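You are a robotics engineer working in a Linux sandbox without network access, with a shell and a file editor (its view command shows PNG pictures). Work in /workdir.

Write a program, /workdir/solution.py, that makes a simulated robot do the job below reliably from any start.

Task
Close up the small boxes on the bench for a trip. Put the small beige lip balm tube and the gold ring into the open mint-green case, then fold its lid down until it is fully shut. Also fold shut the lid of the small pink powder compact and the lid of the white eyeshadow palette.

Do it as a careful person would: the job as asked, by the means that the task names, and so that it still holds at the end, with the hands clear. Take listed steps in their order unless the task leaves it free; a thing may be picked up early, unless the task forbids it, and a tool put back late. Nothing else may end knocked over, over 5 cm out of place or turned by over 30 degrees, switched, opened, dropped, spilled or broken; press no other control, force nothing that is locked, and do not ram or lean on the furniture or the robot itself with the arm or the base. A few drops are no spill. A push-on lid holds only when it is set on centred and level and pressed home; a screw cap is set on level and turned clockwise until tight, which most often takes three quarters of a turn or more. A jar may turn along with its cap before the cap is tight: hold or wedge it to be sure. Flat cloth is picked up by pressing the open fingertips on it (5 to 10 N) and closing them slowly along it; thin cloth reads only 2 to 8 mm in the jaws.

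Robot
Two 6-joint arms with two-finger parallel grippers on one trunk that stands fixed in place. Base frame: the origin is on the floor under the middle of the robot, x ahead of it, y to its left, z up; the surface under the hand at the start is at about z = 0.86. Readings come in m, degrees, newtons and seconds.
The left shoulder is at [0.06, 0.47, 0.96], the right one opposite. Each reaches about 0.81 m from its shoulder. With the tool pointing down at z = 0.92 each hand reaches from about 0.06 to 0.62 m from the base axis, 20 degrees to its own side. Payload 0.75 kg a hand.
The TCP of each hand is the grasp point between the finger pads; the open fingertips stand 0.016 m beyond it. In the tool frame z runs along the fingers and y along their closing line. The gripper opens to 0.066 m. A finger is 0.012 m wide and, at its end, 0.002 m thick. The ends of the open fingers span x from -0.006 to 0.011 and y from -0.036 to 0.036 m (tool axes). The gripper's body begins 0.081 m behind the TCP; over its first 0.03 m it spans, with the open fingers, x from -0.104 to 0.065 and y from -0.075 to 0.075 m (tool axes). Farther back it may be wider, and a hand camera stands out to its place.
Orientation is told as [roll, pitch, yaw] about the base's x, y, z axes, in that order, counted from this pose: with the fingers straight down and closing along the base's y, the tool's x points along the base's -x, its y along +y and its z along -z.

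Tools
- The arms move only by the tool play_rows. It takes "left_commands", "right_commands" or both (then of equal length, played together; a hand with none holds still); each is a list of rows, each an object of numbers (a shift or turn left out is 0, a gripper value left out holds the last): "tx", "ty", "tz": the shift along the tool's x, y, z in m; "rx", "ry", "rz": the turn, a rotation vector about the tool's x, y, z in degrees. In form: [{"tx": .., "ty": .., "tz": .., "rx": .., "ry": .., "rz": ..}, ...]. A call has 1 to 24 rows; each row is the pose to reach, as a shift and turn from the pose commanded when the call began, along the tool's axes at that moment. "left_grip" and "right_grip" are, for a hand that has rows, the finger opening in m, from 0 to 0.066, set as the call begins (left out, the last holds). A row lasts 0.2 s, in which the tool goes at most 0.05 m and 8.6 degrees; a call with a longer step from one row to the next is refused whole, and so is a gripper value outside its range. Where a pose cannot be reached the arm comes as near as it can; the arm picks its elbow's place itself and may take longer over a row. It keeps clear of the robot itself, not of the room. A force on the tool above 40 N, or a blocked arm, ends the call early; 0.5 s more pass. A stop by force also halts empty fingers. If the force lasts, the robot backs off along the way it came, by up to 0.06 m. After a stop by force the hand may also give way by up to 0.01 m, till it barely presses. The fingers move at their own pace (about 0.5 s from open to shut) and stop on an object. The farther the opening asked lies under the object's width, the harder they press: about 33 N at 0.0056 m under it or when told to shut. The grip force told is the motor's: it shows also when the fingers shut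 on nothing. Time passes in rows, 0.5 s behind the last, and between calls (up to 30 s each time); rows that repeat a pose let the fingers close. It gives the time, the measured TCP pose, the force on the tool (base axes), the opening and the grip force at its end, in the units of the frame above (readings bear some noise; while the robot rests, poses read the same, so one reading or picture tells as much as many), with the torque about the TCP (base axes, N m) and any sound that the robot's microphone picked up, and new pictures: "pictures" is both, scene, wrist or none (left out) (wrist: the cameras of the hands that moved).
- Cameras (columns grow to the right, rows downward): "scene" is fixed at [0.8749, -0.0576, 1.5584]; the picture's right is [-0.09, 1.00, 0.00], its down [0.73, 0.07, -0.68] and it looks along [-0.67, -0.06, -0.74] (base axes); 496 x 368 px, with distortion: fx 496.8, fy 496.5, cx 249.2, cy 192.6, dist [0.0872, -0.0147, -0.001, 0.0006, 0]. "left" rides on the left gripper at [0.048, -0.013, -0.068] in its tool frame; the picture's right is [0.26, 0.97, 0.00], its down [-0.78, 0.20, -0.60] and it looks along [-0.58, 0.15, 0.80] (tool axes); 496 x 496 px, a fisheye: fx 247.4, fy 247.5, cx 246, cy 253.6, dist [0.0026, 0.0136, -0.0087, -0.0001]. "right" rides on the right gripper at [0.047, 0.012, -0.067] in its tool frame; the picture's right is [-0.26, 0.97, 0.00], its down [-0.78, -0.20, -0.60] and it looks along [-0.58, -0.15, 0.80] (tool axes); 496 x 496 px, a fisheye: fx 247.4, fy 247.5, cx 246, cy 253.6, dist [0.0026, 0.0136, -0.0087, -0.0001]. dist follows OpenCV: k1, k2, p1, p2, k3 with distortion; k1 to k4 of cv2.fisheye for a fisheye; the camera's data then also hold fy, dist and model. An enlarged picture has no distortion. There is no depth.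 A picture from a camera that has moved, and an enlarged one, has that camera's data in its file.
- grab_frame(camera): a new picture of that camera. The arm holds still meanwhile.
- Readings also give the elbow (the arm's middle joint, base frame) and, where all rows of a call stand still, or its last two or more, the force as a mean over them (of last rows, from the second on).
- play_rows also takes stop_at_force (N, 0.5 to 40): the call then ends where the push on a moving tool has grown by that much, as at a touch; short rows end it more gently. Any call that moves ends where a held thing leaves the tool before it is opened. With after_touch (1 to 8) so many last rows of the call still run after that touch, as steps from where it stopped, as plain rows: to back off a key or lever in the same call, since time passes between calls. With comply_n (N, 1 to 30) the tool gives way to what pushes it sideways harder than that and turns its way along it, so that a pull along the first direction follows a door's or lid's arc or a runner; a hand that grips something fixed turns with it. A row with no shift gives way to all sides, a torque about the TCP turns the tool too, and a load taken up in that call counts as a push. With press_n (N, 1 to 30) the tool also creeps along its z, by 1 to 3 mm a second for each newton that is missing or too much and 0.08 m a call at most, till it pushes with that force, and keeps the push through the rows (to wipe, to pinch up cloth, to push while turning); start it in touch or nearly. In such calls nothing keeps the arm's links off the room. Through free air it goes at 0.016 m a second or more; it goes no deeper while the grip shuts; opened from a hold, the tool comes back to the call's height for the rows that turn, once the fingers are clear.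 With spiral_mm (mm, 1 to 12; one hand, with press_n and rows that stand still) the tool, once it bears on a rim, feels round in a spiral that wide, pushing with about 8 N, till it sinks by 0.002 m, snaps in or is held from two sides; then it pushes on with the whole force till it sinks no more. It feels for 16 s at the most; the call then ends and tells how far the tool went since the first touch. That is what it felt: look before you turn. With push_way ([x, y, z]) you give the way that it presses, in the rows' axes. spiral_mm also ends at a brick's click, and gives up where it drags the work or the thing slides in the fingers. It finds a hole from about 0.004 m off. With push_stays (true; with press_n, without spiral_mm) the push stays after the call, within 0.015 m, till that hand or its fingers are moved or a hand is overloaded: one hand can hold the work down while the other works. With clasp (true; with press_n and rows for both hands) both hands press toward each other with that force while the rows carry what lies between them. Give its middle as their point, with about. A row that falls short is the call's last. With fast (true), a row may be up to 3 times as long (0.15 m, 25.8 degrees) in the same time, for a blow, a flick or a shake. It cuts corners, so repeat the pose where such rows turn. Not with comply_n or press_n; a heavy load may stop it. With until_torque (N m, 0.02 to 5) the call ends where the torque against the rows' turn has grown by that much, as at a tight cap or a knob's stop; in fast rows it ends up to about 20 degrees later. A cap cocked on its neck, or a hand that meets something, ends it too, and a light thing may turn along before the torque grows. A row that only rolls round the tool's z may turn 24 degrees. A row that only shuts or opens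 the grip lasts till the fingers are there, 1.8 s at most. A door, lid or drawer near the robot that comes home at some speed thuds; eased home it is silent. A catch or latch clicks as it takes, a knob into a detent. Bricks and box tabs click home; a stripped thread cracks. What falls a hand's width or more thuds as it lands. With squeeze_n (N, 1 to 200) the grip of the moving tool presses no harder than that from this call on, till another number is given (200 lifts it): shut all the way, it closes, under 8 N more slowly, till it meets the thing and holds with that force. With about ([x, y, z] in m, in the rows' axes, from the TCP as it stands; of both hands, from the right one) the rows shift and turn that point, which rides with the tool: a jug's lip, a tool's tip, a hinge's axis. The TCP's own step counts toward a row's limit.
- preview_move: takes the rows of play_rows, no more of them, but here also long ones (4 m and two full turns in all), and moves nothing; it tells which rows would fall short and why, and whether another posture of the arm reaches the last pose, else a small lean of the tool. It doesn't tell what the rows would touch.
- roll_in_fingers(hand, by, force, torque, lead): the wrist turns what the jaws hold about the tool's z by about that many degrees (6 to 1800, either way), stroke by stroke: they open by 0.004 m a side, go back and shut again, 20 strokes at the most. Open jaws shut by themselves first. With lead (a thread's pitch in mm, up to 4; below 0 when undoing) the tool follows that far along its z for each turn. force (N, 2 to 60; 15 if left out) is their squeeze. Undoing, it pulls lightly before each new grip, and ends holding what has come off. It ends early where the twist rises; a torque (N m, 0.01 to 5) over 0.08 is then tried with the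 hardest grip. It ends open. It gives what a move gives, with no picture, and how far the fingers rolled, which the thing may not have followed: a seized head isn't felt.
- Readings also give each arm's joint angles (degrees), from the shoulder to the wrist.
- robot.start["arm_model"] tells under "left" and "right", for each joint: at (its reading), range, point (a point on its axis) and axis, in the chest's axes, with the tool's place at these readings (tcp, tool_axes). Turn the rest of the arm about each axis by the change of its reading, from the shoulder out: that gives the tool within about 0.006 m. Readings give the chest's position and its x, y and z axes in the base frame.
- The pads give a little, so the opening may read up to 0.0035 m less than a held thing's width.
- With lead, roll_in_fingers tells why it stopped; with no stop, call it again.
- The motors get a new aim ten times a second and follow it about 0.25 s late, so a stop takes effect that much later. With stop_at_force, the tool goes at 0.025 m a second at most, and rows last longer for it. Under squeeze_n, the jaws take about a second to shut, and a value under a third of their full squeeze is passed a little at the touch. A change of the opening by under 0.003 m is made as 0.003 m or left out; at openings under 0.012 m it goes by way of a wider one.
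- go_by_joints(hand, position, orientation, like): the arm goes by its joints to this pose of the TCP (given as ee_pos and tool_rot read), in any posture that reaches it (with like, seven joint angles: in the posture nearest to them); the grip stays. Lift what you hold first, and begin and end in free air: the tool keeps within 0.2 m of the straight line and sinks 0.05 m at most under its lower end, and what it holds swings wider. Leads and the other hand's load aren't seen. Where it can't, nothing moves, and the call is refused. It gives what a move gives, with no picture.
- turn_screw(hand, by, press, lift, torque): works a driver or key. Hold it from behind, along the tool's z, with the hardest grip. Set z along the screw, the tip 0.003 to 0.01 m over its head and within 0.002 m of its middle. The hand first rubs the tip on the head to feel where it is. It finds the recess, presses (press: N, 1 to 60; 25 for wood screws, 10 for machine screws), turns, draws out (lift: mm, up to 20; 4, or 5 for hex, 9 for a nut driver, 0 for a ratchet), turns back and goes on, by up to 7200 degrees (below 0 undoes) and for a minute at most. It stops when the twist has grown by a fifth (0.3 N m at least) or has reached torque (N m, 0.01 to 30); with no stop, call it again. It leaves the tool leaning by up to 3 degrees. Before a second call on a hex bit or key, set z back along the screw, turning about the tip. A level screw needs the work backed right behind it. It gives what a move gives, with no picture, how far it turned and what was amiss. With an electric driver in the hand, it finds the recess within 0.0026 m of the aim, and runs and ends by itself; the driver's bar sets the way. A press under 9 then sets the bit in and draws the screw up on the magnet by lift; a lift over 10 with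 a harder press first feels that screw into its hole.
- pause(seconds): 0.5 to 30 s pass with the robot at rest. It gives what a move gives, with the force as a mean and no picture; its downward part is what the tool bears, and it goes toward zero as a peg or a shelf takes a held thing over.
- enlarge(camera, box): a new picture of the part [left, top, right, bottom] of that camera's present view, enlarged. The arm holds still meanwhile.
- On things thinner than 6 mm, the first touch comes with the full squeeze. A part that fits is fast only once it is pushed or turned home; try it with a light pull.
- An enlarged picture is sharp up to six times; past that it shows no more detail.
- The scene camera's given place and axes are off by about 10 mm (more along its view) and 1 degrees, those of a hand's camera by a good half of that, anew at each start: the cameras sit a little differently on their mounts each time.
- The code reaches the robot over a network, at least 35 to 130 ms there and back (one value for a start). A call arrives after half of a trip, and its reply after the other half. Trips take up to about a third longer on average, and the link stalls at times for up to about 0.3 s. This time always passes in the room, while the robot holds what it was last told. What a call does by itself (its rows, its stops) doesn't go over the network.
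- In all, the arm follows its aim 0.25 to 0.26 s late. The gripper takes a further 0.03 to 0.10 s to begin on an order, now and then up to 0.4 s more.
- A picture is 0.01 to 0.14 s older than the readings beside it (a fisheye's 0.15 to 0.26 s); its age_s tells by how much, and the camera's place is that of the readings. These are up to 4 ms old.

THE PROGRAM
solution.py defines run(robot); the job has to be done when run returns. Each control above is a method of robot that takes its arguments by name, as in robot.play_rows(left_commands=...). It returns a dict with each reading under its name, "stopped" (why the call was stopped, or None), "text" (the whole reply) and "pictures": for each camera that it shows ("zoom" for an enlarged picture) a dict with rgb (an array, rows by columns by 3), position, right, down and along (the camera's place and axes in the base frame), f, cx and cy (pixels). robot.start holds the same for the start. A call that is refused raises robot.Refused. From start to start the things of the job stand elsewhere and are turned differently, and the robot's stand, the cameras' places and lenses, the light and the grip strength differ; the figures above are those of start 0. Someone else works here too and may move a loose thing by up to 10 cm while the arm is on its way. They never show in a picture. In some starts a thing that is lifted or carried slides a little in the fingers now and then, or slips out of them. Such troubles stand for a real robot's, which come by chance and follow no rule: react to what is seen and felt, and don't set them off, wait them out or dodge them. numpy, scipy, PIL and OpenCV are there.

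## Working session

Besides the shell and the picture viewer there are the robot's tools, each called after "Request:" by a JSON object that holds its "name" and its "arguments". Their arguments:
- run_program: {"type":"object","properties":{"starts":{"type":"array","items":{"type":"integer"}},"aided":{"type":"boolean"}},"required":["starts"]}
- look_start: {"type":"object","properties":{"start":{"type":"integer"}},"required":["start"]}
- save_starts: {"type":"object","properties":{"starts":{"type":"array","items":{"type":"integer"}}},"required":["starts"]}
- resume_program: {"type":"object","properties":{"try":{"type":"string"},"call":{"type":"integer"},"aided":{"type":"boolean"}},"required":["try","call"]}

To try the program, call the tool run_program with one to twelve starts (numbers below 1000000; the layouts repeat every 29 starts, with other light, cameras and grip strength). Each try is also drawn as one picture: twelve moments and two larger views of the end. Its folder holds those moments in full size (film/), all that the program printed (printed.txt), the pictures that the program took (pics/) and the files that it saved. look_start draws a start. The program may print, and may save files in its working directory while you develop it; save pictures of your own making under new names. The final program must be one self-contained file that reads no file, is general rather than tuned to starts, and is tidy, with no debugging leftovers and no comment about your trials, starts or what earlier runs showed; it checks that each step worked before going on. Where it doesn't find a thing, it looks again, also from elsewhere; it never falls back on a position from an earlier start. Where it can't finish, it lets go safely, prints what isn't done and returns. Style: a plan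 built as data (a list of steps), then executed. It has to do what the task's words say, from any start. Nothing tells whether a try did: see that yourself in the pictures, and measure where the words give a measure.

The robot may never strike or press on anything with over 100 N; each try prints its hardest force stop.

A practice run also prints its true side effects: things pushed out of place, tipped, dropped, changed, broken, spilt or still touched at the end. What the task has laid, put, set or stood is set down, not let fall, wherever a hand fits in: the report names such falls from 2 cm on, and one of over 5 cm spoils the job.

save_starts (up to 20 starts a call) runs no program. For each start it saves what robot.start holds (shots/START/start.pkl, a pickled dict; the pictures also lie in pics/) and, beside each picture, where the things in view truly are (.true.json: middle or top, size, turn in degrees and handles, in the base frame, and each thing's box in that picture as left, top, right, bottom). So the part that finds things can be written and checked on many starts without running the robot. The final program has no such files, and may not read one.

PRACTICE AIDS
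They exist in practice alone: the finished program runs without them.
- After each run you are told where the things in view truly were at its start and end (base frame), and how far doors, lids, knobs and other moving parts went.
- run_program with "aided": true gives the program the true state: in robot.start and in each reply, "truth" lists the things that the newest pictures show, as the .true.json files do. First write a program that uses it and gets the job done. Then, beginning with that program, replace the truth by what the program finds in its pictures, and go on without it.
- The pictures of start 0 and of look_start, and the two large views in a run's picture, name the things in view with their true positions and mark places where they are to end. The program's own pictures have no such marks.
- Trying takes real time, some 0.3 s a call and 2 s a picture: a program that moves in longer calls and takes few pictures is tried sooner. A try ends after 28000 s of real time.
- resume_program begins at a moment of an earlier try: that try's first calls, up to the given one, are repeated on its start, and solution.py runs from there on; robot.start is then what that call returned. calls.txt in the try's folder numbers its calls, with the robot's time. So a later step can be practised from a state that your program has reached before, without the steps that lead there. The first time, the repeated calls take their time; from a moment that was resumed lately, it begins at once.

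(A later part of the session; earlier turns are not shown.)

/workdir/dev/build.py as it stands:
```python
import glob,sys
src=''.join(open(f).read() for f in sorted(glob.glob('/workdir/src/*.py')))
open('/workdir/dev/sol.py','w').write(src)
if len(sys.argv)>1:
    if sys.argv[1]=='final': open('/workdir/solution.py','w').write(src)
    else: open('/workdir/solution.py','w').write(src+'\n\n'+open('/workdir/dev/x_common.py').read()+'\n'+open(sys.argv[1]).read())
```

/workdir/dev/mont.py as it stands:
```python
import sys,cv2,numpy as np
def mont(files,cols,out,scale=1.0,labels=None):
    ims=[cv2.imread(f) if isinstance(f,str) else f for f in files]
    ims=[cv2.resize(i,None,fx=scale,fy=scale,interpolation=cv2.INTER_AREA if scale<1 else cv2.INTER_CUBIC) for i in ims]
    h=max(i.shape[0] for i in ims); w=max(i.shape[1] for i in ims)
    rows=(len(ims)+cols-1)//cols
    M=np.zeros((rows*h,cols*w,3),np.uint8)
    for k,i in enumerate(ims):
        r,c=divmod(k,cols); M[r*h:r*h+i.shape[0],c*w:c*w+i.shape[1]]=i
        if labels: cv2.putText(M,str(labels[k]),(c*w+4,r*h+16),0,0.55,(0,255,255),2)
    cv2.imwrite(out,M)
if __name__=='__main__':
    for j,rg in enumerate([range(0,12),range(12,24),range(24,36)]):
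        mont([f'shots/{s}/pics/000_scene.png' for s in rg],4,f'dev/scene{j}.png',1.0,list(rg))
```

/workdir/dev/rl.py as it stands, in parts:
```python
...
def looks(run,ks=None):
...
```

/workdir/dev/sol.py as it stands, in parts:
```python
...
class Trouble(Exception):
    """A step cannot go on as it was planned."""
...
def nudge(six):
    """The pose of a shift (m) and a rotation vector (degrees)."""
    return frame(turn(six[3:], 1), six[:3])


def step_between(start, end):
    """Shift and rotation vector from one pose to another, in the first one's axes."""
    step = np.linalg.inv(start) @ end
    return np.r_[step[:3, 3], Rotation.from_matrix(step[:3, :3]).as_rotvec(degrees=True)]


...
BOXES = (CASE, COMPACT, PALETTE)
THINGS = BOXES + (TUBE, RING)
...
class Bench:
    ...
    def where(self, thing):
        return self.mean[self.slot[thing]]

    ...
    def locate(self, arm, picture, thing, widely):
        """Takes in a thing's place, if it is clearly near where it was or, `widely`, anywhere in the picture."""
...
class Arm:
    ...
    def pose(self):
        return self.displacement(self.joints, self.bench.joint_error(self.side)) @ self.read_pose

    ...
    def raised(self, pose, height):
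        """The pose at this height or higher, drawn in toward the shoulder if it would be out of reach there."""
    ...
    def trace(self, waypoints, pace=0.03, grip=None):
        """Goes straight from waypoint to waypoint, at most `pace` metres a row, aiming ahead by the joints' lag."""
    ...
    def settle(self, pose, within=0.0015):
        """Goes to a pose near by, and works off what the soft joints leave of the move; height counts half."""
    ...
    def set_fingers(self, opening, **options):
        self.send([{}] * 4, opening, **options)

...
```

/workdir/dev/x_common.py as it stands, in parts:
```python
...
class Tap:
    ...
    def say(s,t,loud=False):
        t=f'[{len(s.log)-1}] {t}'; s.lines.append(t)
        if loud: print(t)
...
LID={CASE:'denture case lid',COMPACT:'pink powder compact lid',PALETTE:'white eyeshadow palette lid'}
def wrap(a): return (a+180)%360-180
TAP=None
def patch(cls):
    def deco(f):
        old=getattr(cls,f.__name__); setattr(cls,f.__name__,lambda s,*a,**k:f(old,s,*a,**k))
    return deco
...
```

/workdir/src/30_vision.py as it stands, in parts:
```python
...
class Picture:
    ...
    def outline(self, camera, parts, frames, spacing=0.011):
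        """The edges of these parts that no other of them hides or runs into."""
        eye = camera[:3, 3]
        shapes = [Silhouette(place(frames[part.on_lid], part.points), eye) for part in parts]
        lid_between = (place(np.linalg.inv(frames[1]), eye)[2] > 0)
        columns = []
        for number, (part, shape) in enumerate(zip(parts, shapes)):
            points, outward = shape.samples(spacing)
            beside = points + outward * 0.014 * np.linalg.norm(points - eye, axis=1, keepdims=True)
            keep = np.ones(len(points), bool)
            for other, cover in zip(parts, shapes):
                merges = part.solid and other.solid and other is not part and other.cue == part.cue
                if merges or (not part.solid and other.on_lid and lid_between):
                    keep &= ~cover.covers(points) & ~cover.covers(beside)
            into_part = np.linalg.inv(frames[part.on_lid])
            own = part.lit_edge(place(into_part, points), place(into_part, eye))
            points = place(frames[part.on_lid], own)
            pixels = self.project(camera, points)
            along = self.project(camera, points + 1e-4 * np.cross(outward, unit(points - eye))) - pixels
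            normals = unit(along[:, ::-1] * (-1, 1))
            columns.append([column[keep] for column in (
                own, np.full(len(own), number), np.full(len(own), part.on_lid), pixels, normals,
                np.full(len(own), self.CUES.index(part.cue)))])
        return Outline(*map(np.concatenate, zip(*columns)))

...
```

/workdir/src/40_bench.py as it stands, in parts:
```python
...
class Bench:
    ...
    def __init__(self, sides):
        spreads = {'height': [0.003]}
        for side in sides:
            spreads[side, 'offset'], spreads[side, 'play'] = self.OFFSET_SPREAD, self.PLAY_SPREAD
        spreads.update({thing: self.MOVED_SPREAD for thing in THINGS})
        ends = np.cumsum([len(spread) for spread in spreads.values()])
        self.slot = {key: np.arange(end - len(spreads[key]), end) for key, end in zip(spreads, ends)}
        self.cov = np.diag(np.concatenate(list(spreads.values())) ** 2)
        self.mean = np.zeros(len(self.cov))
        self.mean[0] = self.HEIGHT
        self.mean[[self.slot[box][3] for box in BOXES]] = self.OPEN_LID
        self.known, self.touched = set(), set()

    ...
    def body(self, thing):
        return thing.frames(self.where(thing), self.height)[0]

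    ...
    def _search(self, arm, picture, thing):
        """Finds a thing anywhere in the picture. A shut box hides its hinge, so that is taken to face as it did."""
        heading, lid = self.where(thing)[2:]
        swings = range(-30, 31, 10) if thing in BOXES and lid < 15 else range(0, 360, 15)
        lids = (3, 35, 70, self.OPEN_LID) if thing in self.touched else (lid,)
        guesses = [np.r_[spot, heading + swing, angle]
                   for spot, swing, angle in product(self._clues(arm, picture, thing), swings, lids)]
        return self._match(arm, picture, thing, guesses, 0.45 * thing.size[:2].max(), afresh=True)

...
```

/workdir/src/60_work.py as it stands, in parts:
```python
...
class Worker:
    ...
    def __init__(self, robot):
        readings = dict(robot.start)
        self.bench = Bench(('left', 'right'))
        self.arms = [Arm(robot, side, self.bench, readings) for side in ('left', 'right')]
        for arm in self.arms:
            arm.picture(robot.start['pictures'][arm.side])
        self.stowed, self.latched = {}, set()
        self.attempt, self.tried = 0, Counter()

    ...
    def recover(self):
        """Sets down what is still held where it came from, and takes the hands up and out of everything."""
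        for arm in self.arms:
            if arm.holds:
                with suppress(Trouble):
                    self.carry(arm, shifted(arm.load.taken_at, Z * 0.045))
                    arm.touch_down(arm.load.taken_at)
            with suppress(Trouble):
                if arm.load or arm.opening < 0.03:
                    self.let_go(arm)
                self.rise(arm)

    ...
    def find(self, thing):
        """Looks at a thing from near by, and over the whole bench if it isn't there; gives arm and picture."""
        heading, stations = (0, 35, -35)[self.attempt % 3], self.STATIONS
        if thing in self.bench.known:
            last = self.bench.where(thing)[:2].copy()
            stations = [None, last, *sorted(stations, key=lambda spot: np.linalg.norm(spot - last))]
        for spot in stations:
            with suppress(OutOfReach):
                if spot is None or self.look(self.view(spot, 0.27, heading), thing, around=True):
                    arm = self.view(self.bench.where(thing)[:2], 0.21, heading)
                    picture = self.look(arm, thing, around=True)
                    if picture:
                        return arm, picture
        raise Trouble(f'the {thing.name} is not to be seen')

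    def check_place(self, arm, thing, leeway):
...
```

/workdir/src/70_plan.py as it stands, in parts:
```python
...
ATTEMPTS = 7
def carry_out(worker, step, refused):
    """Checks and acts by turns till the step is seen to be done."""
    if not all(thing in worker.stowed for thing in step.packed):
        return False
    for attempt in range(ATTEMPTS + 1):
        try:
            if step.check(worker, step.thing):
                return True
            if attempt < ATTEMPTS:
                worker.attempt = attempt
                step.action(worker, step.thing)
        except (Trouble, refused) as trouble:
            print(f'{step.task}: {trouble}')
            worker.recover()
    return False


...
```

View /workdir/dev/m.png

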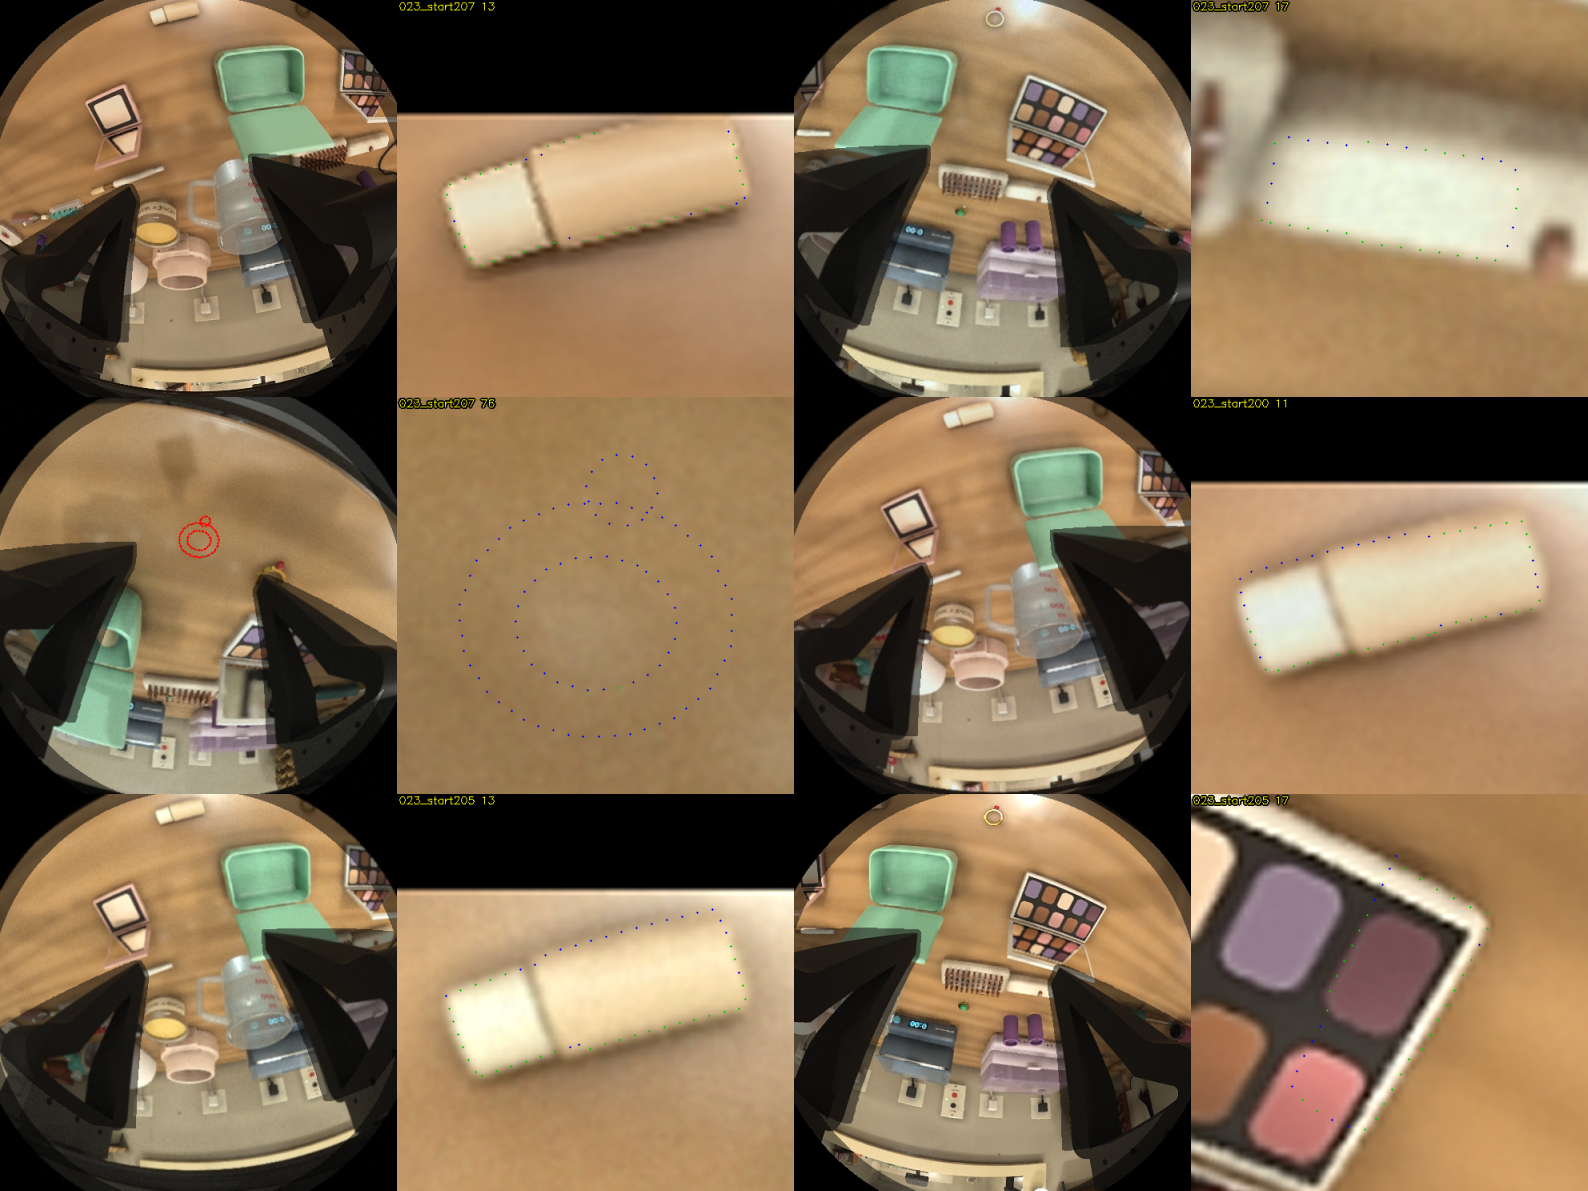

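```bash
cd /workdir; cat > dev/replay.py <<'E'
"""replay every logged look with its logged prior; prints looks whose outcome for a box is wrong or differs from the log.
truth for unaided runs: the heading is ~0 and an untouched lid is 100"""
import sys; sys.path.insert(0,'dev')
from rl import *
tot={}
for run in sorted(sum((glob.glob('runs/'+a) for a in sys.argv[1:]),[])):
    for k,b,arm,pic,T,st in looks(run):
        m,c,kn=b.mean.copy(),b.cov.copy(),set(b.known)
        for th in sol.BOXES:
            b.mean,b.cov,b.known=m.copy(),c.copy(),set(kn); want=th is sol.THINGS[st['wanted']]
            if th in kn and abs(wrap(b.where(th)[2]))>30: continue
            if th in kn and not want: continue
            ok=b.locate(arm,pic,th,True); w=b.where(th)
            if ok:
                bad=abs(wrap(w[2]))>15 or (th not in b.touched and abs(w[3]-100)>10)
                if LID[th] in T and want: bad=bad or abs(w[3]-T[LID[th]]['now'])>10
                ch='X' if bad else '+'
            else: ch='m' if want and th in kn else '.'
            key=(th.name[:5],'known' if th in kn else 'new',ch); tot[key]=tot.get(key,0)+1
            if ch in 'Xm': print(run[5:],k,th.name,ch,w.round(3),flush=True)
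print(sorted(tot.items()))
E
export OMP_NUM_THREADS=1 OPENBLAS_NUM_THREADS=1; cp dev/sol.py dev/sol_before.py; (time python3 dev/replay.py '023*' '022*' > /tmp/a1.txt 2>&1) 2>&1 | grep real & python3 dev/replay.py '021*' > /tmp/a2.txt 2>&1; wait; cat /tmp/a1.txt /tmp/a2.txt
```

```text
real	6m50.323s
022_start14 48 white eyeshadow palette X [  0.45    0.148 178.949  99.53 ]
023_start206 184 white eyeshadow palette X [ 0.402  0.199  0.597 52.073]
023_start206 188 white eyeshadow palette m [ 0.402  0.199  0.59  51.885]
023_start206 193 white eyeshadow palette X [ 0.402  0.199  0.595 49.218]
023_start206 197 white eyeshadow palette m [ 0.402  0.199  0.595 49.218]
023_start206 202 white eyeshadow palette X [ 0.403  0.199  0.49  47.233]
023_start206 206 white eyeshadow palette m [ 0.402  0.199  0.476 46.94 ]
023_start206 211 white eyeshadow palette X [ 0.402  0.199  0.473 46.106]
023_start206 215 white eyeshadow palette m [ 0.402  0.199  0.478 46.056]
023_start206 220 white eyeshadow palette X [ 0.402  0.199  0.5   45.445]
023_start206 224 white eyeshadow palette m [ 0.402  0.199  0.5   45.445]
023_start206 229 white eyeshadow palette X [ 0.402  0.199  0.466 44.332]
023_start206 233 white eyeshadow palette m [ 0.402  0.199  0.484 44.145]
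023_start206 238 white eyeshadow palette X [ 0.402  0.199  0.479 44.075]
[(('mint-', 'known', '+'), 123), (('mint-', 'new', '+'), 11), (('mint-', 'new', '.'), 1), (('pink ', 'known', '+'), 55), (('pink ', 'new', '+'), 11), (('pink ', 'new', '.'), 10), (('white', 'known', '+'), 50), (('white', 'known', 'X'), 7), (('white', 'known', 'm'), 6), (('white', 'new', '+'), 12), (('white', 'new', '.'), 71), (('white', 'new', 'X'), 1)]
021_start43 4 white eyeshadow palette X [  0.447   0.154 182.885 100.249]
[(('mint-', 'known', '+'), 94), (('mint-', 'new', '+'), 8), (('mint-', 'new', '.'), 1), (('pink ', 'known', '+'), 42), (('pink ', 'new', '+'), 9), (('pink ', 'new', '.'), 15), (('white', 'known', '+'), 39), (('white', 'new', '+'), 9), (('white', 'new', '.'), 58), (('white', 'new', 'X'), 1)]
```

```bash
cd /workdir; python3 - <<'E'
p='src/30_vision.py'; s=open(p).read()
s=s.replace('''        """The edges of these parts that no other of them hides or runs into."""
''','''        """The edges of these parts that no other of them hides or runs into.

        A lid's edge by the hinge is much the same at any angle, so it is counted to the first part, the body.
        """
''')
s=s.replace('''            columns.append([column[keep] for column in (
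                own, np.full(len(own), number), np.full(len(own), part.on_lid), pixels, normals,
                np.full(len(own), self.CUES.index(part.cue)))])
''','''            on_lid, cues = np.full(len(own), part.on_lid), np.full(len(own), self.CUES.index(part.cue))
            numbers = np.where(on_lid & (own[:, 0] > -0.012), 0, number)
            columns.append([column[keep] for column in (own, numbers, on_lid, pixels, normals, cues)])
''')
open(p,'w').write(s)
p='src/40_bench.py'; s=open(p).read()
s=s.replace("if thing in self.touched else (lid,)","if thing in self.touched else (self.OPEN_LID,)")
open(p,'w').write(s)
E
python3 dev/build.py; export OMP_NUM_THREADS=1 OPENBLAS_NUM_THREADS=1; python3 dev/replay.py '023*[0-5]' '022*' > /tmp/a1.txt 2>&1 & python3 dev/replay.py '021*' '023*[67]' > /tmp/a2.txt 2>&1; wait; cat /tmp/a1.txt /tmp/a2.txt
```

```text
[(('mint-', 'known', '+'), 100), (('mint-', 'new', '+'), 9), (('mint-', 'new', '.'), 1), (('pink ', 'known', '+'), 45), (('pink ', 'new', '+'), 9), (('pink ', 'new', '.'), 10), (('white', 'known', '+'), 45), (('white', 'new', '+'), 10), (('white', 'new', '.'), 65)]
[(('mint-', 'known', '+'), 117), (('mint-', 'new', '+'), 10), (('mint-', 'new', '.'), 1), (('pink ', 'known', '+'), 52), (('pink ', 'new', '+'), 10), (('pink ', 'new', '.'), 16), (('white', 'known', '+'), 57), (('white', 'new', '+'), 10), (('white', 'new', '.'), 67)]
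```

```bash
cd /workdir; python3 - <<'E'
def sub(p,a,b):
    s=open(p).read(); assert s.count(a)==1,(p,a); open(p,'w').write(s.replace(a,b))
sub('src/40_bench.py',"self.mean[[self.slot[box][3] for box in BOXES]] = self.OPEN_LID","self.mean[[self.slot[thing][3] for thing in THINGS]] = self.OPEN_LID")
sub('src/40_bench.py',"if thing in BOXES and lid < 15 else","if lid < 15 else")
sub('src/60_work.py',"self.attempt, self.tried = 0, Counter()","self.setbacks, self.tried = 0, Counter()")
sub('src/60_work.py',"(0, 35, -35)[self.attempt % 3]","(0, 35, -35)[self.setbacks % 3]")
sub('src/60_work.py','''and takes the hands up and out of everything."""
''','''and takes the hands up and out of everything."""
        self.setbacks += 1
''')
sub('src/60_work.py','''        raise Trouble(f'the {thing.name} is not to be seen')
''','''        if thing in BOXES:
            self.bench.touched.add(thing)
        raise Trouble(f'the {thing.name} is not to be seen')
''')
sub('src/70_plan.py','''    for attempt in range(ATTEMPTS + 1):
''','''    worker.setbacks = 0
    for attempt in range(ATTEMPTS + 1):
''')
sub('src/70_plan.py','''                worker.attempt = attempt
''','')
E
cat > dev/x1.py <<'E'
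# test of the recovery: the fingers are opened part of the way through a carry
RNG=None; DROPS={}
@patch(Worker)
def carry(old,s,arm,pose):
    global RNG
    if RNG is None: RNG=np.random.default_rng(int(abs(TAP.start['left_ee_pos'][0]*1e4+TAP.start['right_ee_pos'][1]*1e5)))
    th=arm.load.thing
    if th not in DROPS:
        f=DROPS[th]=RNG.choice([0.0,0.25,0.45,0.6,0.8,1.0]); TAP.say(f'DROP {th.name} at {f}',True)
        a=arm.raised(arm.pose,pose[2,3]); arm.settle(a,within=0.004)
        if f: arm.trace([a@nudge(step_between(a,pose)*f)],pace=0.02)
        arm.set_fingers(arm.opening+0.008); arm.set_fingers(0)
    old(s,arm,pose)
E
cp dev/x1.py /tmp/x1_keep.py; python3 dev/build.py dev/x1.py; export OMP_NUM_THREADS=1 OPENBLAS_NUM_THREADS=1; (python3 dev/replay.py '018*' '019*' > /tmp/a1.txt 2>&1; python3 dev/replay.py '020*' > /tmp/a2.txt 2>&1) > /dev/null 2>&1 &
```

```text
(no output)
```

Request:
{"name": "run_program", "arguments": {"starts": [1,2,3,4,5], "aided": true}}

```text
start 1: the program ran to its end; ended at 336 s after 210 calls; force stops 0; side effects: none; picture: runs/024_start1/film.png
truly, at the start (base frame, m): lip balm tube middle [0.25, -0.182, 0.87], turned -90.0 degrees; denture case middle [0.35, -0.1, 0.88], turned -90.0 degrees; ring middle [0.258, -0.02, 0.863], turned -90.0 degrees; denture case lid middle [0.398, -0.1, 0.938], turned to 100.0 degrees (shut 0.0, open 105.0); pink powder compact lid middle [0.389, -0.3, 0.901], turned to 100.0 degrees (shut 0.0, open 115.0); white eyeshadow palette lid middle [0.394, 0.1, 0.905], turned to 100.0 degrees (shut 0.0, open 115.0); powder compact middle [0.35, -0.3, 0.865], turned -90.0 degrees; eyeshadow palette middle [0.35, 0.1, 0.865], turned -90.0 degrees; gel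 brush middle [0.475, -0.345, 0.865], turned -86.0 degrees; measuring jug middle [0.518, -0.171, 0.925], turned -120.0 degrees; honey wax tin middle [0.571, -0.344, 0.89], turned -110.0 degrees; straightening brush middle [0.499, 0.075, 0.877], turned -84.0 degrees; nail tip stand middle [0.5, -0.52, 0.873], turned -90.0 degrees; nail gel pot middle [0.63, -0.425, 0.871], turned -90.0 degrees; nail tip stand middle [0.59, -0.51, 0.873], turned -86.0 degrees; buffing bit middle [0.503, -0.605, 0.871], turned to 0.0 degrees (shut 0.0, open 360.0)
truly, at the end (base frame, m): denture case middle [0.349, -0.092, 0.88], turned -90.0 degrees; denture case lid middle [0.348, -0.092, 0.904], turned to -0.0 degrees (shut 0.0, open 105.0); pink powder compact lid middle [0.343, -0.301, 0.873], turned to -0.0 degrees (shut 0.0, open 115.0); white eyeshadow palette lid middle [0.341, 0.103, 0.873], turned to -0.0 degrees (shut 0.0, open 115.0); powder compact middle [0.344, -0.301, 0.865], turned -90.0 degrees; curling wand middle [0.495, 0.435, 0.877], turned 93.0 degrees; gel brush middle [0.475, -0.345, 0.865], turned -86.0 degrees; nail tip stand middle [0.5, -0.52, 0.873], turned -90.0 degrees; buffing bit middle [0.503, -0.605, 0.871], turned to 0.0 degrees (shut 0.0, open 360.0); honey wax tin middle [0.571, -0.344, 0.89], turned -110.0 degrees; eyeshadow palette middle [0.342, 0.103, 0.865], turned -90.0 degrees; nail tip stand middle [0.59, -0.51, 0.873], turned -86.0 degrees; measuring jug middle [0.518, -0.171, 0.925], turned -120.0 degrees; straightening brush switch middle [0.494, 0.13, 0.89], slid to 0.0 (shut 0.0, open 0.012); nail gel pot middle [0.63, -0.425, 0.871], turned -90.0 degrees; hair dryer middle [0.553, 0.719, 0.898], turned -90.0 degrees
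truly, parts that move: denture case lid turns from 0 (shut) to 105 (open) degrees: 100 at the start, -0 to 100.2 on the way, -0 at the end; pink powder compact lid turns from 0 (shut) to 115 (open) degrees: 100 at the start, -0 to 100 on the way, -0 at the end; white eyeshadow palette lid turns from 0 (shut) to 115 (open) degrees: 100 at the start, -0 to 101.2 on the way, -0 at the end; buffing bit turns from 0 (shut) to 360 (open) degrees: 0 at the start, 0 to 0 on the way, 0 at the end; ultrasonic start button slides from 0 (shut) to 3 (open) mm: -0 at the start, -0 to -0 on the way, -0 at the end; straightening brush switch slides from 0 (shut) to 12 (open) mm: 0 at the start, 0 to 0 on the way, 0 at the end; nail buffer switch slides from 0 (shut) to 12 (open) mm: 0 at the start, 0 to 0 on the way, 0 at the end; roller heater switch slides from 0 (shut) to 12 (open) mm: 0 at the start, 0 to 0 on the way, 0 at the end
[24] DROP lip balm tube at 1.0
put the lip balm tube into the case: the fingers do not hold the lip balm tube
[56] DROP gold ring at 0.25
put the ring into the case: the fingers do not hold the gold ring
All done.

start 2: the program ran to its end; ended at 489 s after 289 calls; force stops 0; side effects: none; picture: runs/024_start2/film.png
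truly, at the start (base frame, m): lip balm tube middle [0.25, -0.082, 0.87], turned -90.0 degrees; denture case middle [0.35, 0.0, 0.88], turned -90.0 degrees; ring middle [0.258, 0.08, 0.863], turned -90.0 degrees; denture case lid middle [0.398, 0.0, 0.938], turned to 100.0 degrees (shut 0.0, open 105.0); pink powder compact lid middle [0.389, -0.2, 0.901], turned to 100.0 degrees (shut 0.0, open 115.0); white eyeshadow palette lid middle [0.394, 0.2, 0.905], turned to 100.0 degrees (shut 0.0, open 115.0); eyeshadow palette middle [0.35, 0.2, 0.865], turned -90.0 degrees; powder compact middle [0.35, -0.2, 0.865], turned -90.0 degrees; straightening brush switch middle [0.494, 0.23, 0.89], slid to 0.0 (shut 0.0, open 0.012); straightening brush middle [0.499, 0.175, 0.877], turned -84.0 degrees; gel brush middle [0.475, -0.245, 0.865], turned -86.0 degrees; measuring jug middle [0.518, -0.07, 0.925], turned -120.0 degrees; honey wax tin middle [0.571, -0.244, 0.89], turned -110.0 degrees; heated roller middle [0.6, 0.27, 0.891], turned -90.0 degrees; heated roller middle [0.62, 0.22, 0.891], turned -90.0 degrees; pendant middle [0.605, 0.11, 0.864], turned 82.0 degrees
truly, at the end (base frame, m): denture case middle [0.347, 0.001, 0.88], turned -89.0 degrees; denture case lid middle [0.346, 0.001, 0.904], turned to -0.0 degrees (shut 0.0, open 105.0); pink powder compact lid middle [0.345, -0.202, 0.873], turned to -0.0 degrees (shut 0.0, open 115.0); white eyeshadow palette lid middle [0.351, 0.2, 0.873], turned to -0.0 degrees (shut 0.0, open 115.0); eyeshadow palette middle [0.352, 0.2, 0.865], turned -91.0 degrees; curling wand middle [0.495, 0.535, 0.877], turned 93.0 degrees; nail tip stand middle [0.5, -0.42, 0.873], turned -90.0 degrees; powder compact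 middle [0.346, -0.202, 0.865], turned -89.0 degrees; buffing bit middle [0.503, -0.505, 0.871], turned to 0.0 degrees (shut 0.0, open 360.0); straightening brush switch middle [0.494, 0.23, 0.89], slid to 0.0 (shut 0.0, open 0.012); nail buffer middle [0.489, -0.585, 0.872], turned 80.0 degrees; gel brush middle [0.475, -0.245, 0.865], turned -86.0 degrees; nail tip stand middle [0.59, -0.41, 0.873], turned -86.0 degrees; nail polish cap middle [0.58, -0.61, 0.919], turned -74.0 degrees; nail polish cap middle [0.61, -0.56, 0.919], turned -91.0 degrees; straightening brush middle [0.499, 0.175, 0.877], turned -84.0 degrees
truly, parts that move: denture case lid turns from 0 (shut) to 105 (open) degrees: 100 at the start, -0 to 100.4 on the way, -0 at the end; pink powder compact lid turns from 0 (shut) to 115 (open) degrees: 100 at the start, -0 to 100 on the way, -0 at the end; white eyeshadow palette lid turns from 0 (shut) to 115 (open) degrees: 100 at the start, -0 to 100 on the way, -0 at the end; straightening brush switch slides from 0 (shut) to 12 (open) mm: 0 at the start, 0 to 0 on the way, 0 at the end; ultrasonic start button slides from 0 (shut) to 3 (open) mm: -0 at the start, -0 to -0 on the way, -0 at the end; nail buffer switch slides from 0 (shut) to 12 (open) mm: 0 at the start, 0 to 0 on the way, 0 at the end; curling wand switch slides from 0 (shut) to 12 (open) mm: -0 at the start, -0 to -0 on the way, -0 at the end; buffing bit turns from 0 (shut) to 360 (open) degrees: 0 at the start, 0 to 0 on the way, 0 at the end
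[45] DROP lip balm tube at 0.6
put the lip balm tube into the case: the fingers do not hold the lip balm tube
[121] DROP gold ring at 0.45
put the ring into the case: the fingers do not hold the gold ring
All done.

start 3: the program ran to its end; ended at 401 s after 240 calls; force stops 0; side effects: none; picture: runs/024_start3/film.png
truly, at the start (base frame, m): lip balm tube middle [0.3, -0.082, 0.87], turned -90.0 degrees; denture case middle [0.4, 0.0, 0.88], turned -90.0 degrees; ring middle [0.308, 0.08, 0.863], turned -90.0 degrees; denture case lid middle [0.448, 0.0, 0.938], turned to 100.0 degrees (shut 0.0, open 105.0); pink powder compact lid middle [0.439, -0.2, 0.901], turned to 100.0 degrees (shut 0.0, open 115.0); white eyeshadow palette lid middle [0.444, 0.2, 0.905], turned to 100.0 degrees (shut 0.0, open 115.0); powder compact middle [0.4, -0.2, 0.865], turned -90.0 degrees; eyeshadow palette middle [0.4, 0.2, 0.865], turned -90.0 degrees; measuring jug middle [0.568, -0.07, 0.925], turned -120.0 degrees; straightening brush middle [0.549, 0.175, 0.877], turned -84.0 degrees; straightening brush switch middle [0.544, 0.23, 0.89], slid to 0.0 (shut 0.0, open 0.012); gel brush middle [0.525, -0.245, 0.865], turned -86.0 degrees; honey wax tin middle [0.621, -0.244, 0.89], turned -110.0 degrees; pendant middle [0.655, 0.11, 0.864], turned 82.0 degrees
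truly, at the end (base frame, m): denture case middle [0.401, -0.003, 0.88], turned -90.0 degrees; denture case lid middle [0.4, -0.003, 0.904], turned to -0.0 degrees (shut 0.0, open 105.0); pink powder compact lid middle [0.393, -0.201, 0.873], turned to -0.0 degrees (shut 0.0, open 115.0); white eyeshadow palette lid middle [0.397, 0.197, 0.873], turned to -0.0 degrees (shut 0.0, open 115.0); powder compact middle [0.394, -0.201, 0.865], turned -89.0 degrees; eyeshadow palette middle [0.398, 0.197, 0.865], turned -91.0 degrees; curling wand middle [0.545, 0.535, 0.877], turned 93.0 degrees; nail tip stand middle [0.55, -0.42, 0.873], turned -90.0 degrees; buffing bit middle [0.553, -0.505, 0.871], turned to 0.0 degrees (shut 0.0, open 360.0); gel brush middle [0.525, -0.245, 0.865], turned -86.0 degrees; nail buffer middle [0.539, -0.585, 0.872], turned 80.0 degrees; straightening brush switch middle [0.544, 0.23, 0.89], slid to 0.0 (shut 0.0, open 0.012); nail tip stand middle [0.64, -0.41, 0.873], turned -86.0 degrees; nail polish cap middle [0.63, -0.61, 0.919], turned -74.0 degrees; nail polish cap middle [0.66, -0.56, 0.919], turned -91.0 degrees; straightening brush middle [0.549, 0.175, 0.877], turned -84.0 degrees
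truly, parts that move: denture case lid turns from 0 (shut) to 105 (open) degrees: 100 at the start, -0 to 100.2 on the way, -0 at the end; pink powder compact lid turns from 0 (shut) to 115 (open) degrees: 100 at the start, -0 to 100.5 on the way, -0 at the end; white eyeshadow palette lid turns from 0 (shut) to 115 (open) degrees: 100 at the start, -0 to 100 on the way, -0 at the end; straightening brush switch slides from 0 (shut) to 12 (open) mm: 0 at the start, 0 to 0 on the way, 0 at the end; buffing bit turns from 0 (shut) to 360 (open) degrees: 0 at the start, 0 to 0 on the way, 0 at the end; nail buffer switch slides from 0 (shut) to 12 (open) mm: 0 at the start, 0 to 0 on the way, 0 at the end; ultrasonic cleaner lid turns from 0 (shut) to 100 (open) degrees: -0 at the start, -0 to -0 on the way, -0 at the end; ultrasonic start button slides from 0 (shut) to 3 (open) mm: -0 at the start, -0 to -0 on the way, -0 at the end
[25] DROP lip balm tube at 0.0
put the lip balm tube into the case: the fingers do not hold the lip balm tube
[95] DROP gold ring at 0.8
put the ring into the case: the fingers do not hold the gold ring
All done.

start 4: the program ran to its end; ended at 899 s after 536 calls; force stops 0; side effects: none; picture: runs/024_start4/film.png
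truly, at the start (base frame, m): lip balm tube middle [0.25, -0.082, 0.87], turned -90.0 degrees; denture case middle [0.35, 0.0, 0.88], turned -90.0 degrees; ring middle [0.258, 0.08, 0.863], turned -90.0 degrees; denture case lid middle [0.398, 0.0, 0.938], turned to 100.0 degrees (shut 0.0, open 105.0); pink powder compact lid middle [0.389, -0.2, 0.901], turned to 100.0 degrees (shut 0.0, open 115.0); white eyeshadow palette lid middle [0.394, 0.2, 0.905], turned to 100.0 degrees (shut 0.0, open 115.0); eyeshadow palette middle [0.35, 0.2, 0.865], turned -90.0 degrees; powder compact middle [0.35, -0.2, 0.865], turned -90.0 degrees; gel brush middle [0.475, -0.245, 0.865], turned -86.0 degrees; straightening brush middle [0.5, 0.175, 0.877], turned -84.0 degrees; measuring jug middle [0.518, -0.071, 0.925], turned -120.0 degrees; honey wax tin middle [0.571, -0.244, 0.89], turned -110.0 degrees; pendant middle [0.605, 0.11, 0.864], turned 82.0 degrees; nail tip stand middle [0.5, -0.42, 0.873], turned -90.0 degrees; heated roller middle [0.6, 0.27, 0.891], turned -90.0 degrees; heated roller middle [0.62, 0.22, 0.891], turned -90.0 degrees
truly, at the end (base frame, m): lip balm tube middle [0.277, -0.074, 0.886], turned 104.0 degrees; denture case middle [0.351, 0.006, 0.88], turned -90.0 degrees; ring middle [0.357, -0.012, 0.867], turned -70.0 degrees; denture case lid middle [0.399, 0.006, 0.938], turned to 100.0 degrees (shut 0.0, open 105.0); pink powder compact lid middle [0.341, -0.199, 0.873], turned to -0.0 degrees (shut 0.0, open 115.0); white eyeshadow palette lid middle [0.347, 0.2, 0.873], turned to -0.0 degrees (shut 0.0, open 115.0); curling wand middle [0.495, 0.535, 0.877], turned 93.0 degrees; nail tip stand middle [0.5, -0.42, 0.873], turned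 -90.0 degrees; eyeshadow palette middle [0.348, 0.2, 0.865], turned -90.0 degrees; buffing bit middle [0.503, -0.505, 0.871], turned to 0.0 degrees (shut 0.0, open 360.0); powder compact middle [0.342, -0.199, 0.865], turned -89.0 degrees; straightening brush switch middle [0.494, 0.23, 0.89], slid to 0.0 (shut 0.0, open 0.012); nail buffer middle [0.489, -0.585, 0.872], turned 80.0 degrees; gel brush middle [0.475, -0.245, 0.865], turned -86.0 degrees; nail tip stand middle [0.59, -0.41, 0.873], turned -86.0 degrees; nail polish cap middle [0.58, -0.61, 0.919], turned -74.0 degrees
truly, parts that move: denture case lid turns from 0 (shut) to 105 (open) degrees: 100 at the start, 100 to 100 on the way, 100 at the end; pink powder compact lid turns from 0 (shut) to 115 (open) degrees: 100 at the start, -0 to 100 on the way, -0 at the end; white eyeshadow palette lid turns from 0 (shut) to 115 (open) degrees: 100 at the start, -0 to 100.8 on the way, -0 at the end; ultrasonic start button slides from 0 (shut) to 3 (open) mm: -0 at the start, -0 to -0 on the way, -0 at the end; buffing bit turns from 0 (shut) to 360 (open) degrees: 0 at the start, 0 to 0 on the way, 0 at the end; nail buffer switch slides from 0 (shut) to 12 (open) mm: 0 at the start, 0 to 0 on the way, 0 at the end; straightening brush switch slides from 0 (shut) to 12 (open) mm: 0 at the start, 0 to 0 on the way, 0 at the end; curling wand switch slides from 0 (shut) to 12 (open) mm: -0 at the start, -0 to -0 on the way, -0 at the end
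[47] DROP lip balm tube at 0.45
put the lip balm tube into the case: the fingers do not hold the lip balm tube
put the lip balm tube into the case: the lip balm tube is not to be seen
put the lip balm tube into the case: the lip balm tube is not to be seen
put the lip balm tube into the case: the lip balm tube is not to be seen
put the lip balm tube into the case: the lip balm tube is not to be seen
put the lip balm tube into the case: the lip balm tube is not to be seen
put the lip balm tube into the case: the lip balm tube is not to be seen
[409] DROP gold ring at 0.45
put the ring into the case: the fingers do not hold the gold ring
shut the powder compact: the pink powder compact is not where it was
Not done: put the lip balm tube into the case; shut the case

start 5: the program ran to its end; ended at 547 s after 330 calls; force stops 2, the hardest at 40 N; side effects: none; picture: runs/024_start5/film.png
truly, at the start (base frame, m): lip balm tube middle [0.35, -0.132, 0.87], turned -90.0 degrees; denture case middle [0.45, -0.05, 0.88], turned -90.0 degrees; ring middle [0.358, 0.03, 0.863], turned -90.0 degrees; denture case lid middle [0.498, -0.05, 0.938], turned to 100.0 degrees (shut 0.0, open 105.0); pink powder compact lid middle [0.489, -0.25, 0.901], turned to 100.0 degrees (shut 0.0, open 115.0); white eyeshadow palette lid middle [0.494, 0.15, 0.905], turned to 100.0 degrees (shut 0.0, open 115.0); powder compact middle [0.45, -0.25, 0.865], turned -90.0 degrees; eyeshadow palette middle [0.45, 0.15, 0.865], turned -90.0 degrees; gel brush middle [0.575, -0.295, 0.865], turned -86.0 degrees; measuring jug middle [0.618, -0.12, 0.925], turned -120.0 degrees; straightening brush middle [0.599, 0.125, 0.877], turned -84.0 degrees; honey wax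 tin middle [0.671, -0.294, 0.89], turned -110.0 degrees; nail tip stand middle [0.6, -0.47, 0.873], turned -90.0 degrees
truly, at the end (base frame, m): lip balm tube middle [0.437, -0.101, 0.874], turned -2.0 degrees; denture case middle [0.435, -0.081, 0.88], turned -93.0 degrees; ring middle [0.401, -0.04, 0.903], turned -109.0 degrees; denture case lid middle [0.434, -0.081, 0.907], turned to 5.0 degrees (shut 0.0, open 105.0); pink powder compact lid middle [0.446, -0.251, 0.873], turned to -0.0 degrees (shut 0.0, open 115.0); white eyeshadow palette lid middle [0.445, 0.152, 0.873], turned to -0.0 degrees (shut 0.0, open 115.0); powder compact middle [0.447, -0.251, 0.865], turned -89.0 degrees; curling wand middle [0.595, 0.485, 0.877], turned 93.0 degrees; eyeshadow palette middle [0.446, 0.152, 0.865], turned -89.0 degrees; gel brush middle [0.575, -0.295, 0.865], turned -86.0 degrees; nail tip stand middle [0.6, -0.47, 0.873], turned -90.0 degrees; buffing bit middle [0.603, -0.555, 0.871], turned to 0.0 degrees (shut 0.0, open 360.0)
truly, parts that move: denture case lid turns from 0 (shut) to 105 (open) degrees: 100 at the start, 4.4 to 100 on the way, 5 at the end; pink powder compact lid turns from 0 (shut) to 115 (open) degrees: 100 at the start, -0 to 100 on the way, -0 at the end; white eyeshadow palette lid turns from 0 (shut) to 115 (open) degrees: 100 at the start, -0 to 100 on the way, -0 at the end; ultrasonic start button slides from 0 (shut) to 3 (open) mm: -0 at the start, -0 to -0 on the way, -0 at the end; wax warmer dial turns from 0 (shut) to 140 (open) degrees: 0 at the start, 0 to 0 on the way, 0 at the end; buffing bit turns from 0 (shut) to 360 (open) degrees: 0 at the start, 0 to 0 on the way, 0 at the end; nail buffer switch slides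 from 0 (shut) to 12 (open) mm: 0 at the start, 0 to 0 on the way, 0 at the end; curling wand switch slides from 0 (shut) to 12 (open) mm: -0 at the start, -0 to -0 on the way, -0 at the end
[25] DROP lip balm tube at 1.0
put the lip balm tube into the case: the fingers do not hold the lip balm tube
[61] DROP gold ring at 0.6
put the ring into the case: the fingers do not hold the gold ring
[156]   * ['stopped in row 6 (right hand): the force on the tool passed its limit at 40 N (the readings are from after the stop); the commanded pose is now the me']
shut the case: stopped in row 6 (right hand): the force on the tool passed its limit at 40 N (the readings are from after the stop); the commanded pose is now the measured one
[177]   * ['stopped in row 5 (right hand): the force on the tool passed its limit at 40 N (the readings are from after the stop); the commanded pose is now the me']
shut the case: stopped in row 5 (right hand): the force on the tool passed its limit at 40 N (the readings are from after the stop); the commanded pose is now the measured one
Not done: shut the case
```

```bash
cd /workdir; cat /tmp/a1.txt /tmp/a2.txt | cut -c1-400; grep -E "contents|DROP|TROUBLE|CLICK" runs/024_start5/notes.txt | cut -c1-110 | head; grep -E "contents|DROP|TROUBLE|powd" runs/024_start4/notes.txt | cut -c1-130 | sed -n '1,7p;20,40p'; cat dev/pics.py | head -20
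```

```text
[(('mint-', 'known', '+'), 101), (('mint-', 'new', '+'), 11), (('mint-', 'new', '.'), 7), (('pink ', 'known', '+'), 45), (('pink ', 'new', '+'), 9), (('pink ', 'new', '.'), 1), (('white', 'known', '+'), 45), (('white', 'new', '+'), 16), (('white', 'new', '.'), 71)]
[(('mint-', 'known', '+'), 66), (('mint-', 'new', '+'), 6), (('mint-', 'new', '.'), 1), (('pink ', 'known', '+'), 30), (('pink ', 'new', '+'), 6), (('pink ', 'new', '.'), 1), (('white', 'known', '+'), 30), (('white', 'new', '+'), 13), (('white', 'new', '.'), 66)]
[7]   contents {}
[25] DROP lip balm tube at 1.0
[31] TROUBLE the fingers do not hold the lip balm tube
[37]   contents {'lip balm tube': -29}
[41]   contents {'lip balm tube': -20}
[61] DROP gold ring at 0.6
[67] TROUBLE the fingers do not hold the gold ring
[72]   contents {'lip balm tube': -28, 'ring': 36}
[156] TROUBLE stopped in row 6 (right hand): the force on the tool passed its limit at 40 N (the readings are 
[177] TROUBLE stopped in row 5 (right hand): the force on the tool passed its limit at 40 N (the readings are 
[4] look r dent NO 0.64F 9s h0.0 |powd 1 1 h-3 lid 98.9/100.0
[11]   contents {}
[47] DROP lip balm tube at 0.45
[52] TROUBLE the fingers do not hold the lip balm tube
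[57]   contents {}
[108] TROUBLE the lip balm tube is not to be seen
[111]   contents {}
[414] TROUBLE the fingers do not hold the gold ring
[420]   contents {}
[456]   contents {'ring': -24}
[460] look r powd ok 0.88 0s h1.0 |powd -5 -1 h0 lid 100.3/100.0
[464] look r powd ok 0.77 0s h0.7 |powd -5 0 h0 lid 100.4/100.0
[470]   truth: powder compact [ 0.35  -0.2    0.865] -> [ 0.343 -0.201  0.865] yaw -89.0
[475] look r powd NO 0.89F 8s h0.7 |powd 2 1 h0 lid 70.0/74.1
[475] TROUBLE the pink powder compact is not where it was
[480] look r powd ok 0.84 1s h0.7 |powd -4 4 h1 lid 74.4/74.1
[484] look r powd ok 0.84 0s h0.1 |powd -4 3 h1 lid 73.8/74.1
[493] look r powd ok 0.88 0s h0.0 |powd -5 3 h1 lid 3.4/3.6
[505] look r powd ok 0.89 1s h0.1 |powd -6 1 h1 lid -2.0/-0.0
import sys,glob,pickle; sys.path.insert(0,'dev')
import numpy as np
from mont import mont
run=glob.glob(f'runs/{sys.argv[1]}')[-1]; log=pickle.load(open(run+'/log.pkl','rb'))
ks=list(map(int,sys.argv[4:])) or [k for k,e in enumerate(log) if e[0]=='grab_frame']
mont([np.uint8(list(log[k][2]['pictures'].values())[0]['rgb'])[...,::-1].copy() for k in ks],int(sys.argv[2]),'dev/m.png',float(sys.argv[3]),ks)
```

```bash
cd /workdir; python3 dev/rl.py '024_start4:475' | cut -c1-130; cp dev/m.png dev/m3.png; python3 - <<'E'
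import pickle,cv2,numpy as np
def im(run,k):
    log=pickle.load(open(f'runs/{run}/log.pkl','rb')); return np.uint8(list(log[k][2]['pictures'].values())[0]['rgb'])[...,::-1]
row=np.hstack([im('024_start4',57),im('024_start5',72),im('024_start5',41)])
top=cv2.imread('dev/m3.png'); top=top[:,:row.shape[1]] if top.shape[1]>row.shape[1] else np.pad(top,((0,0),(0,row.shape[1]-top.shape[1]),(0,0)))
cv2.imwrite('dev/m.png',np.vstack([top,row]))
E
```

```text
024_start4:475 475 pink powder compact False
       False 0.59 [33, 58, 67, 18] [54, 105, 78, 60] [132, 105, 146, 109] 0.1 [0.001, 0.003, 0.742, -0.539]
     F False 0.58 [92, 23, 62, 39] [128, 118, 71, 54] [214, 118, 148, 111] 0.5 [-0.004, 0.003, 0.856, 26.445]
     F False 0.89 [37, 97, 69, 51] [50, 110, 71, 54] [136, 110, 148, 111] 0.4 [-0.005, 0.002, 0.778, 3.551]
     F False 0.45 [38, 0, 31, 43] [90, 0, 84, 76] [102, 143, 97, 105] 0.1 [0.01, 0.003, 180.707, 30.0]
     F False 0.47 [69, 3, 58, 20] [107, 85, 72, 53] [232, 131, 160, 120] 4.2 [-0.014, -0.001, 271.176, 23.595]
     F False 0.59 [56, 10, 51, 35] [67, 70, 70, 52] [135, 118, 147, 110] 0.9 [-0.005, 0.002, 90.463, 26.993]
     F False 0.43 [33, 5, 38, 22] [108, 47, 46, 27] [108, 47, 46, 27] 1.7 [0.054, 0.002, 271.191, -37.441]
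```

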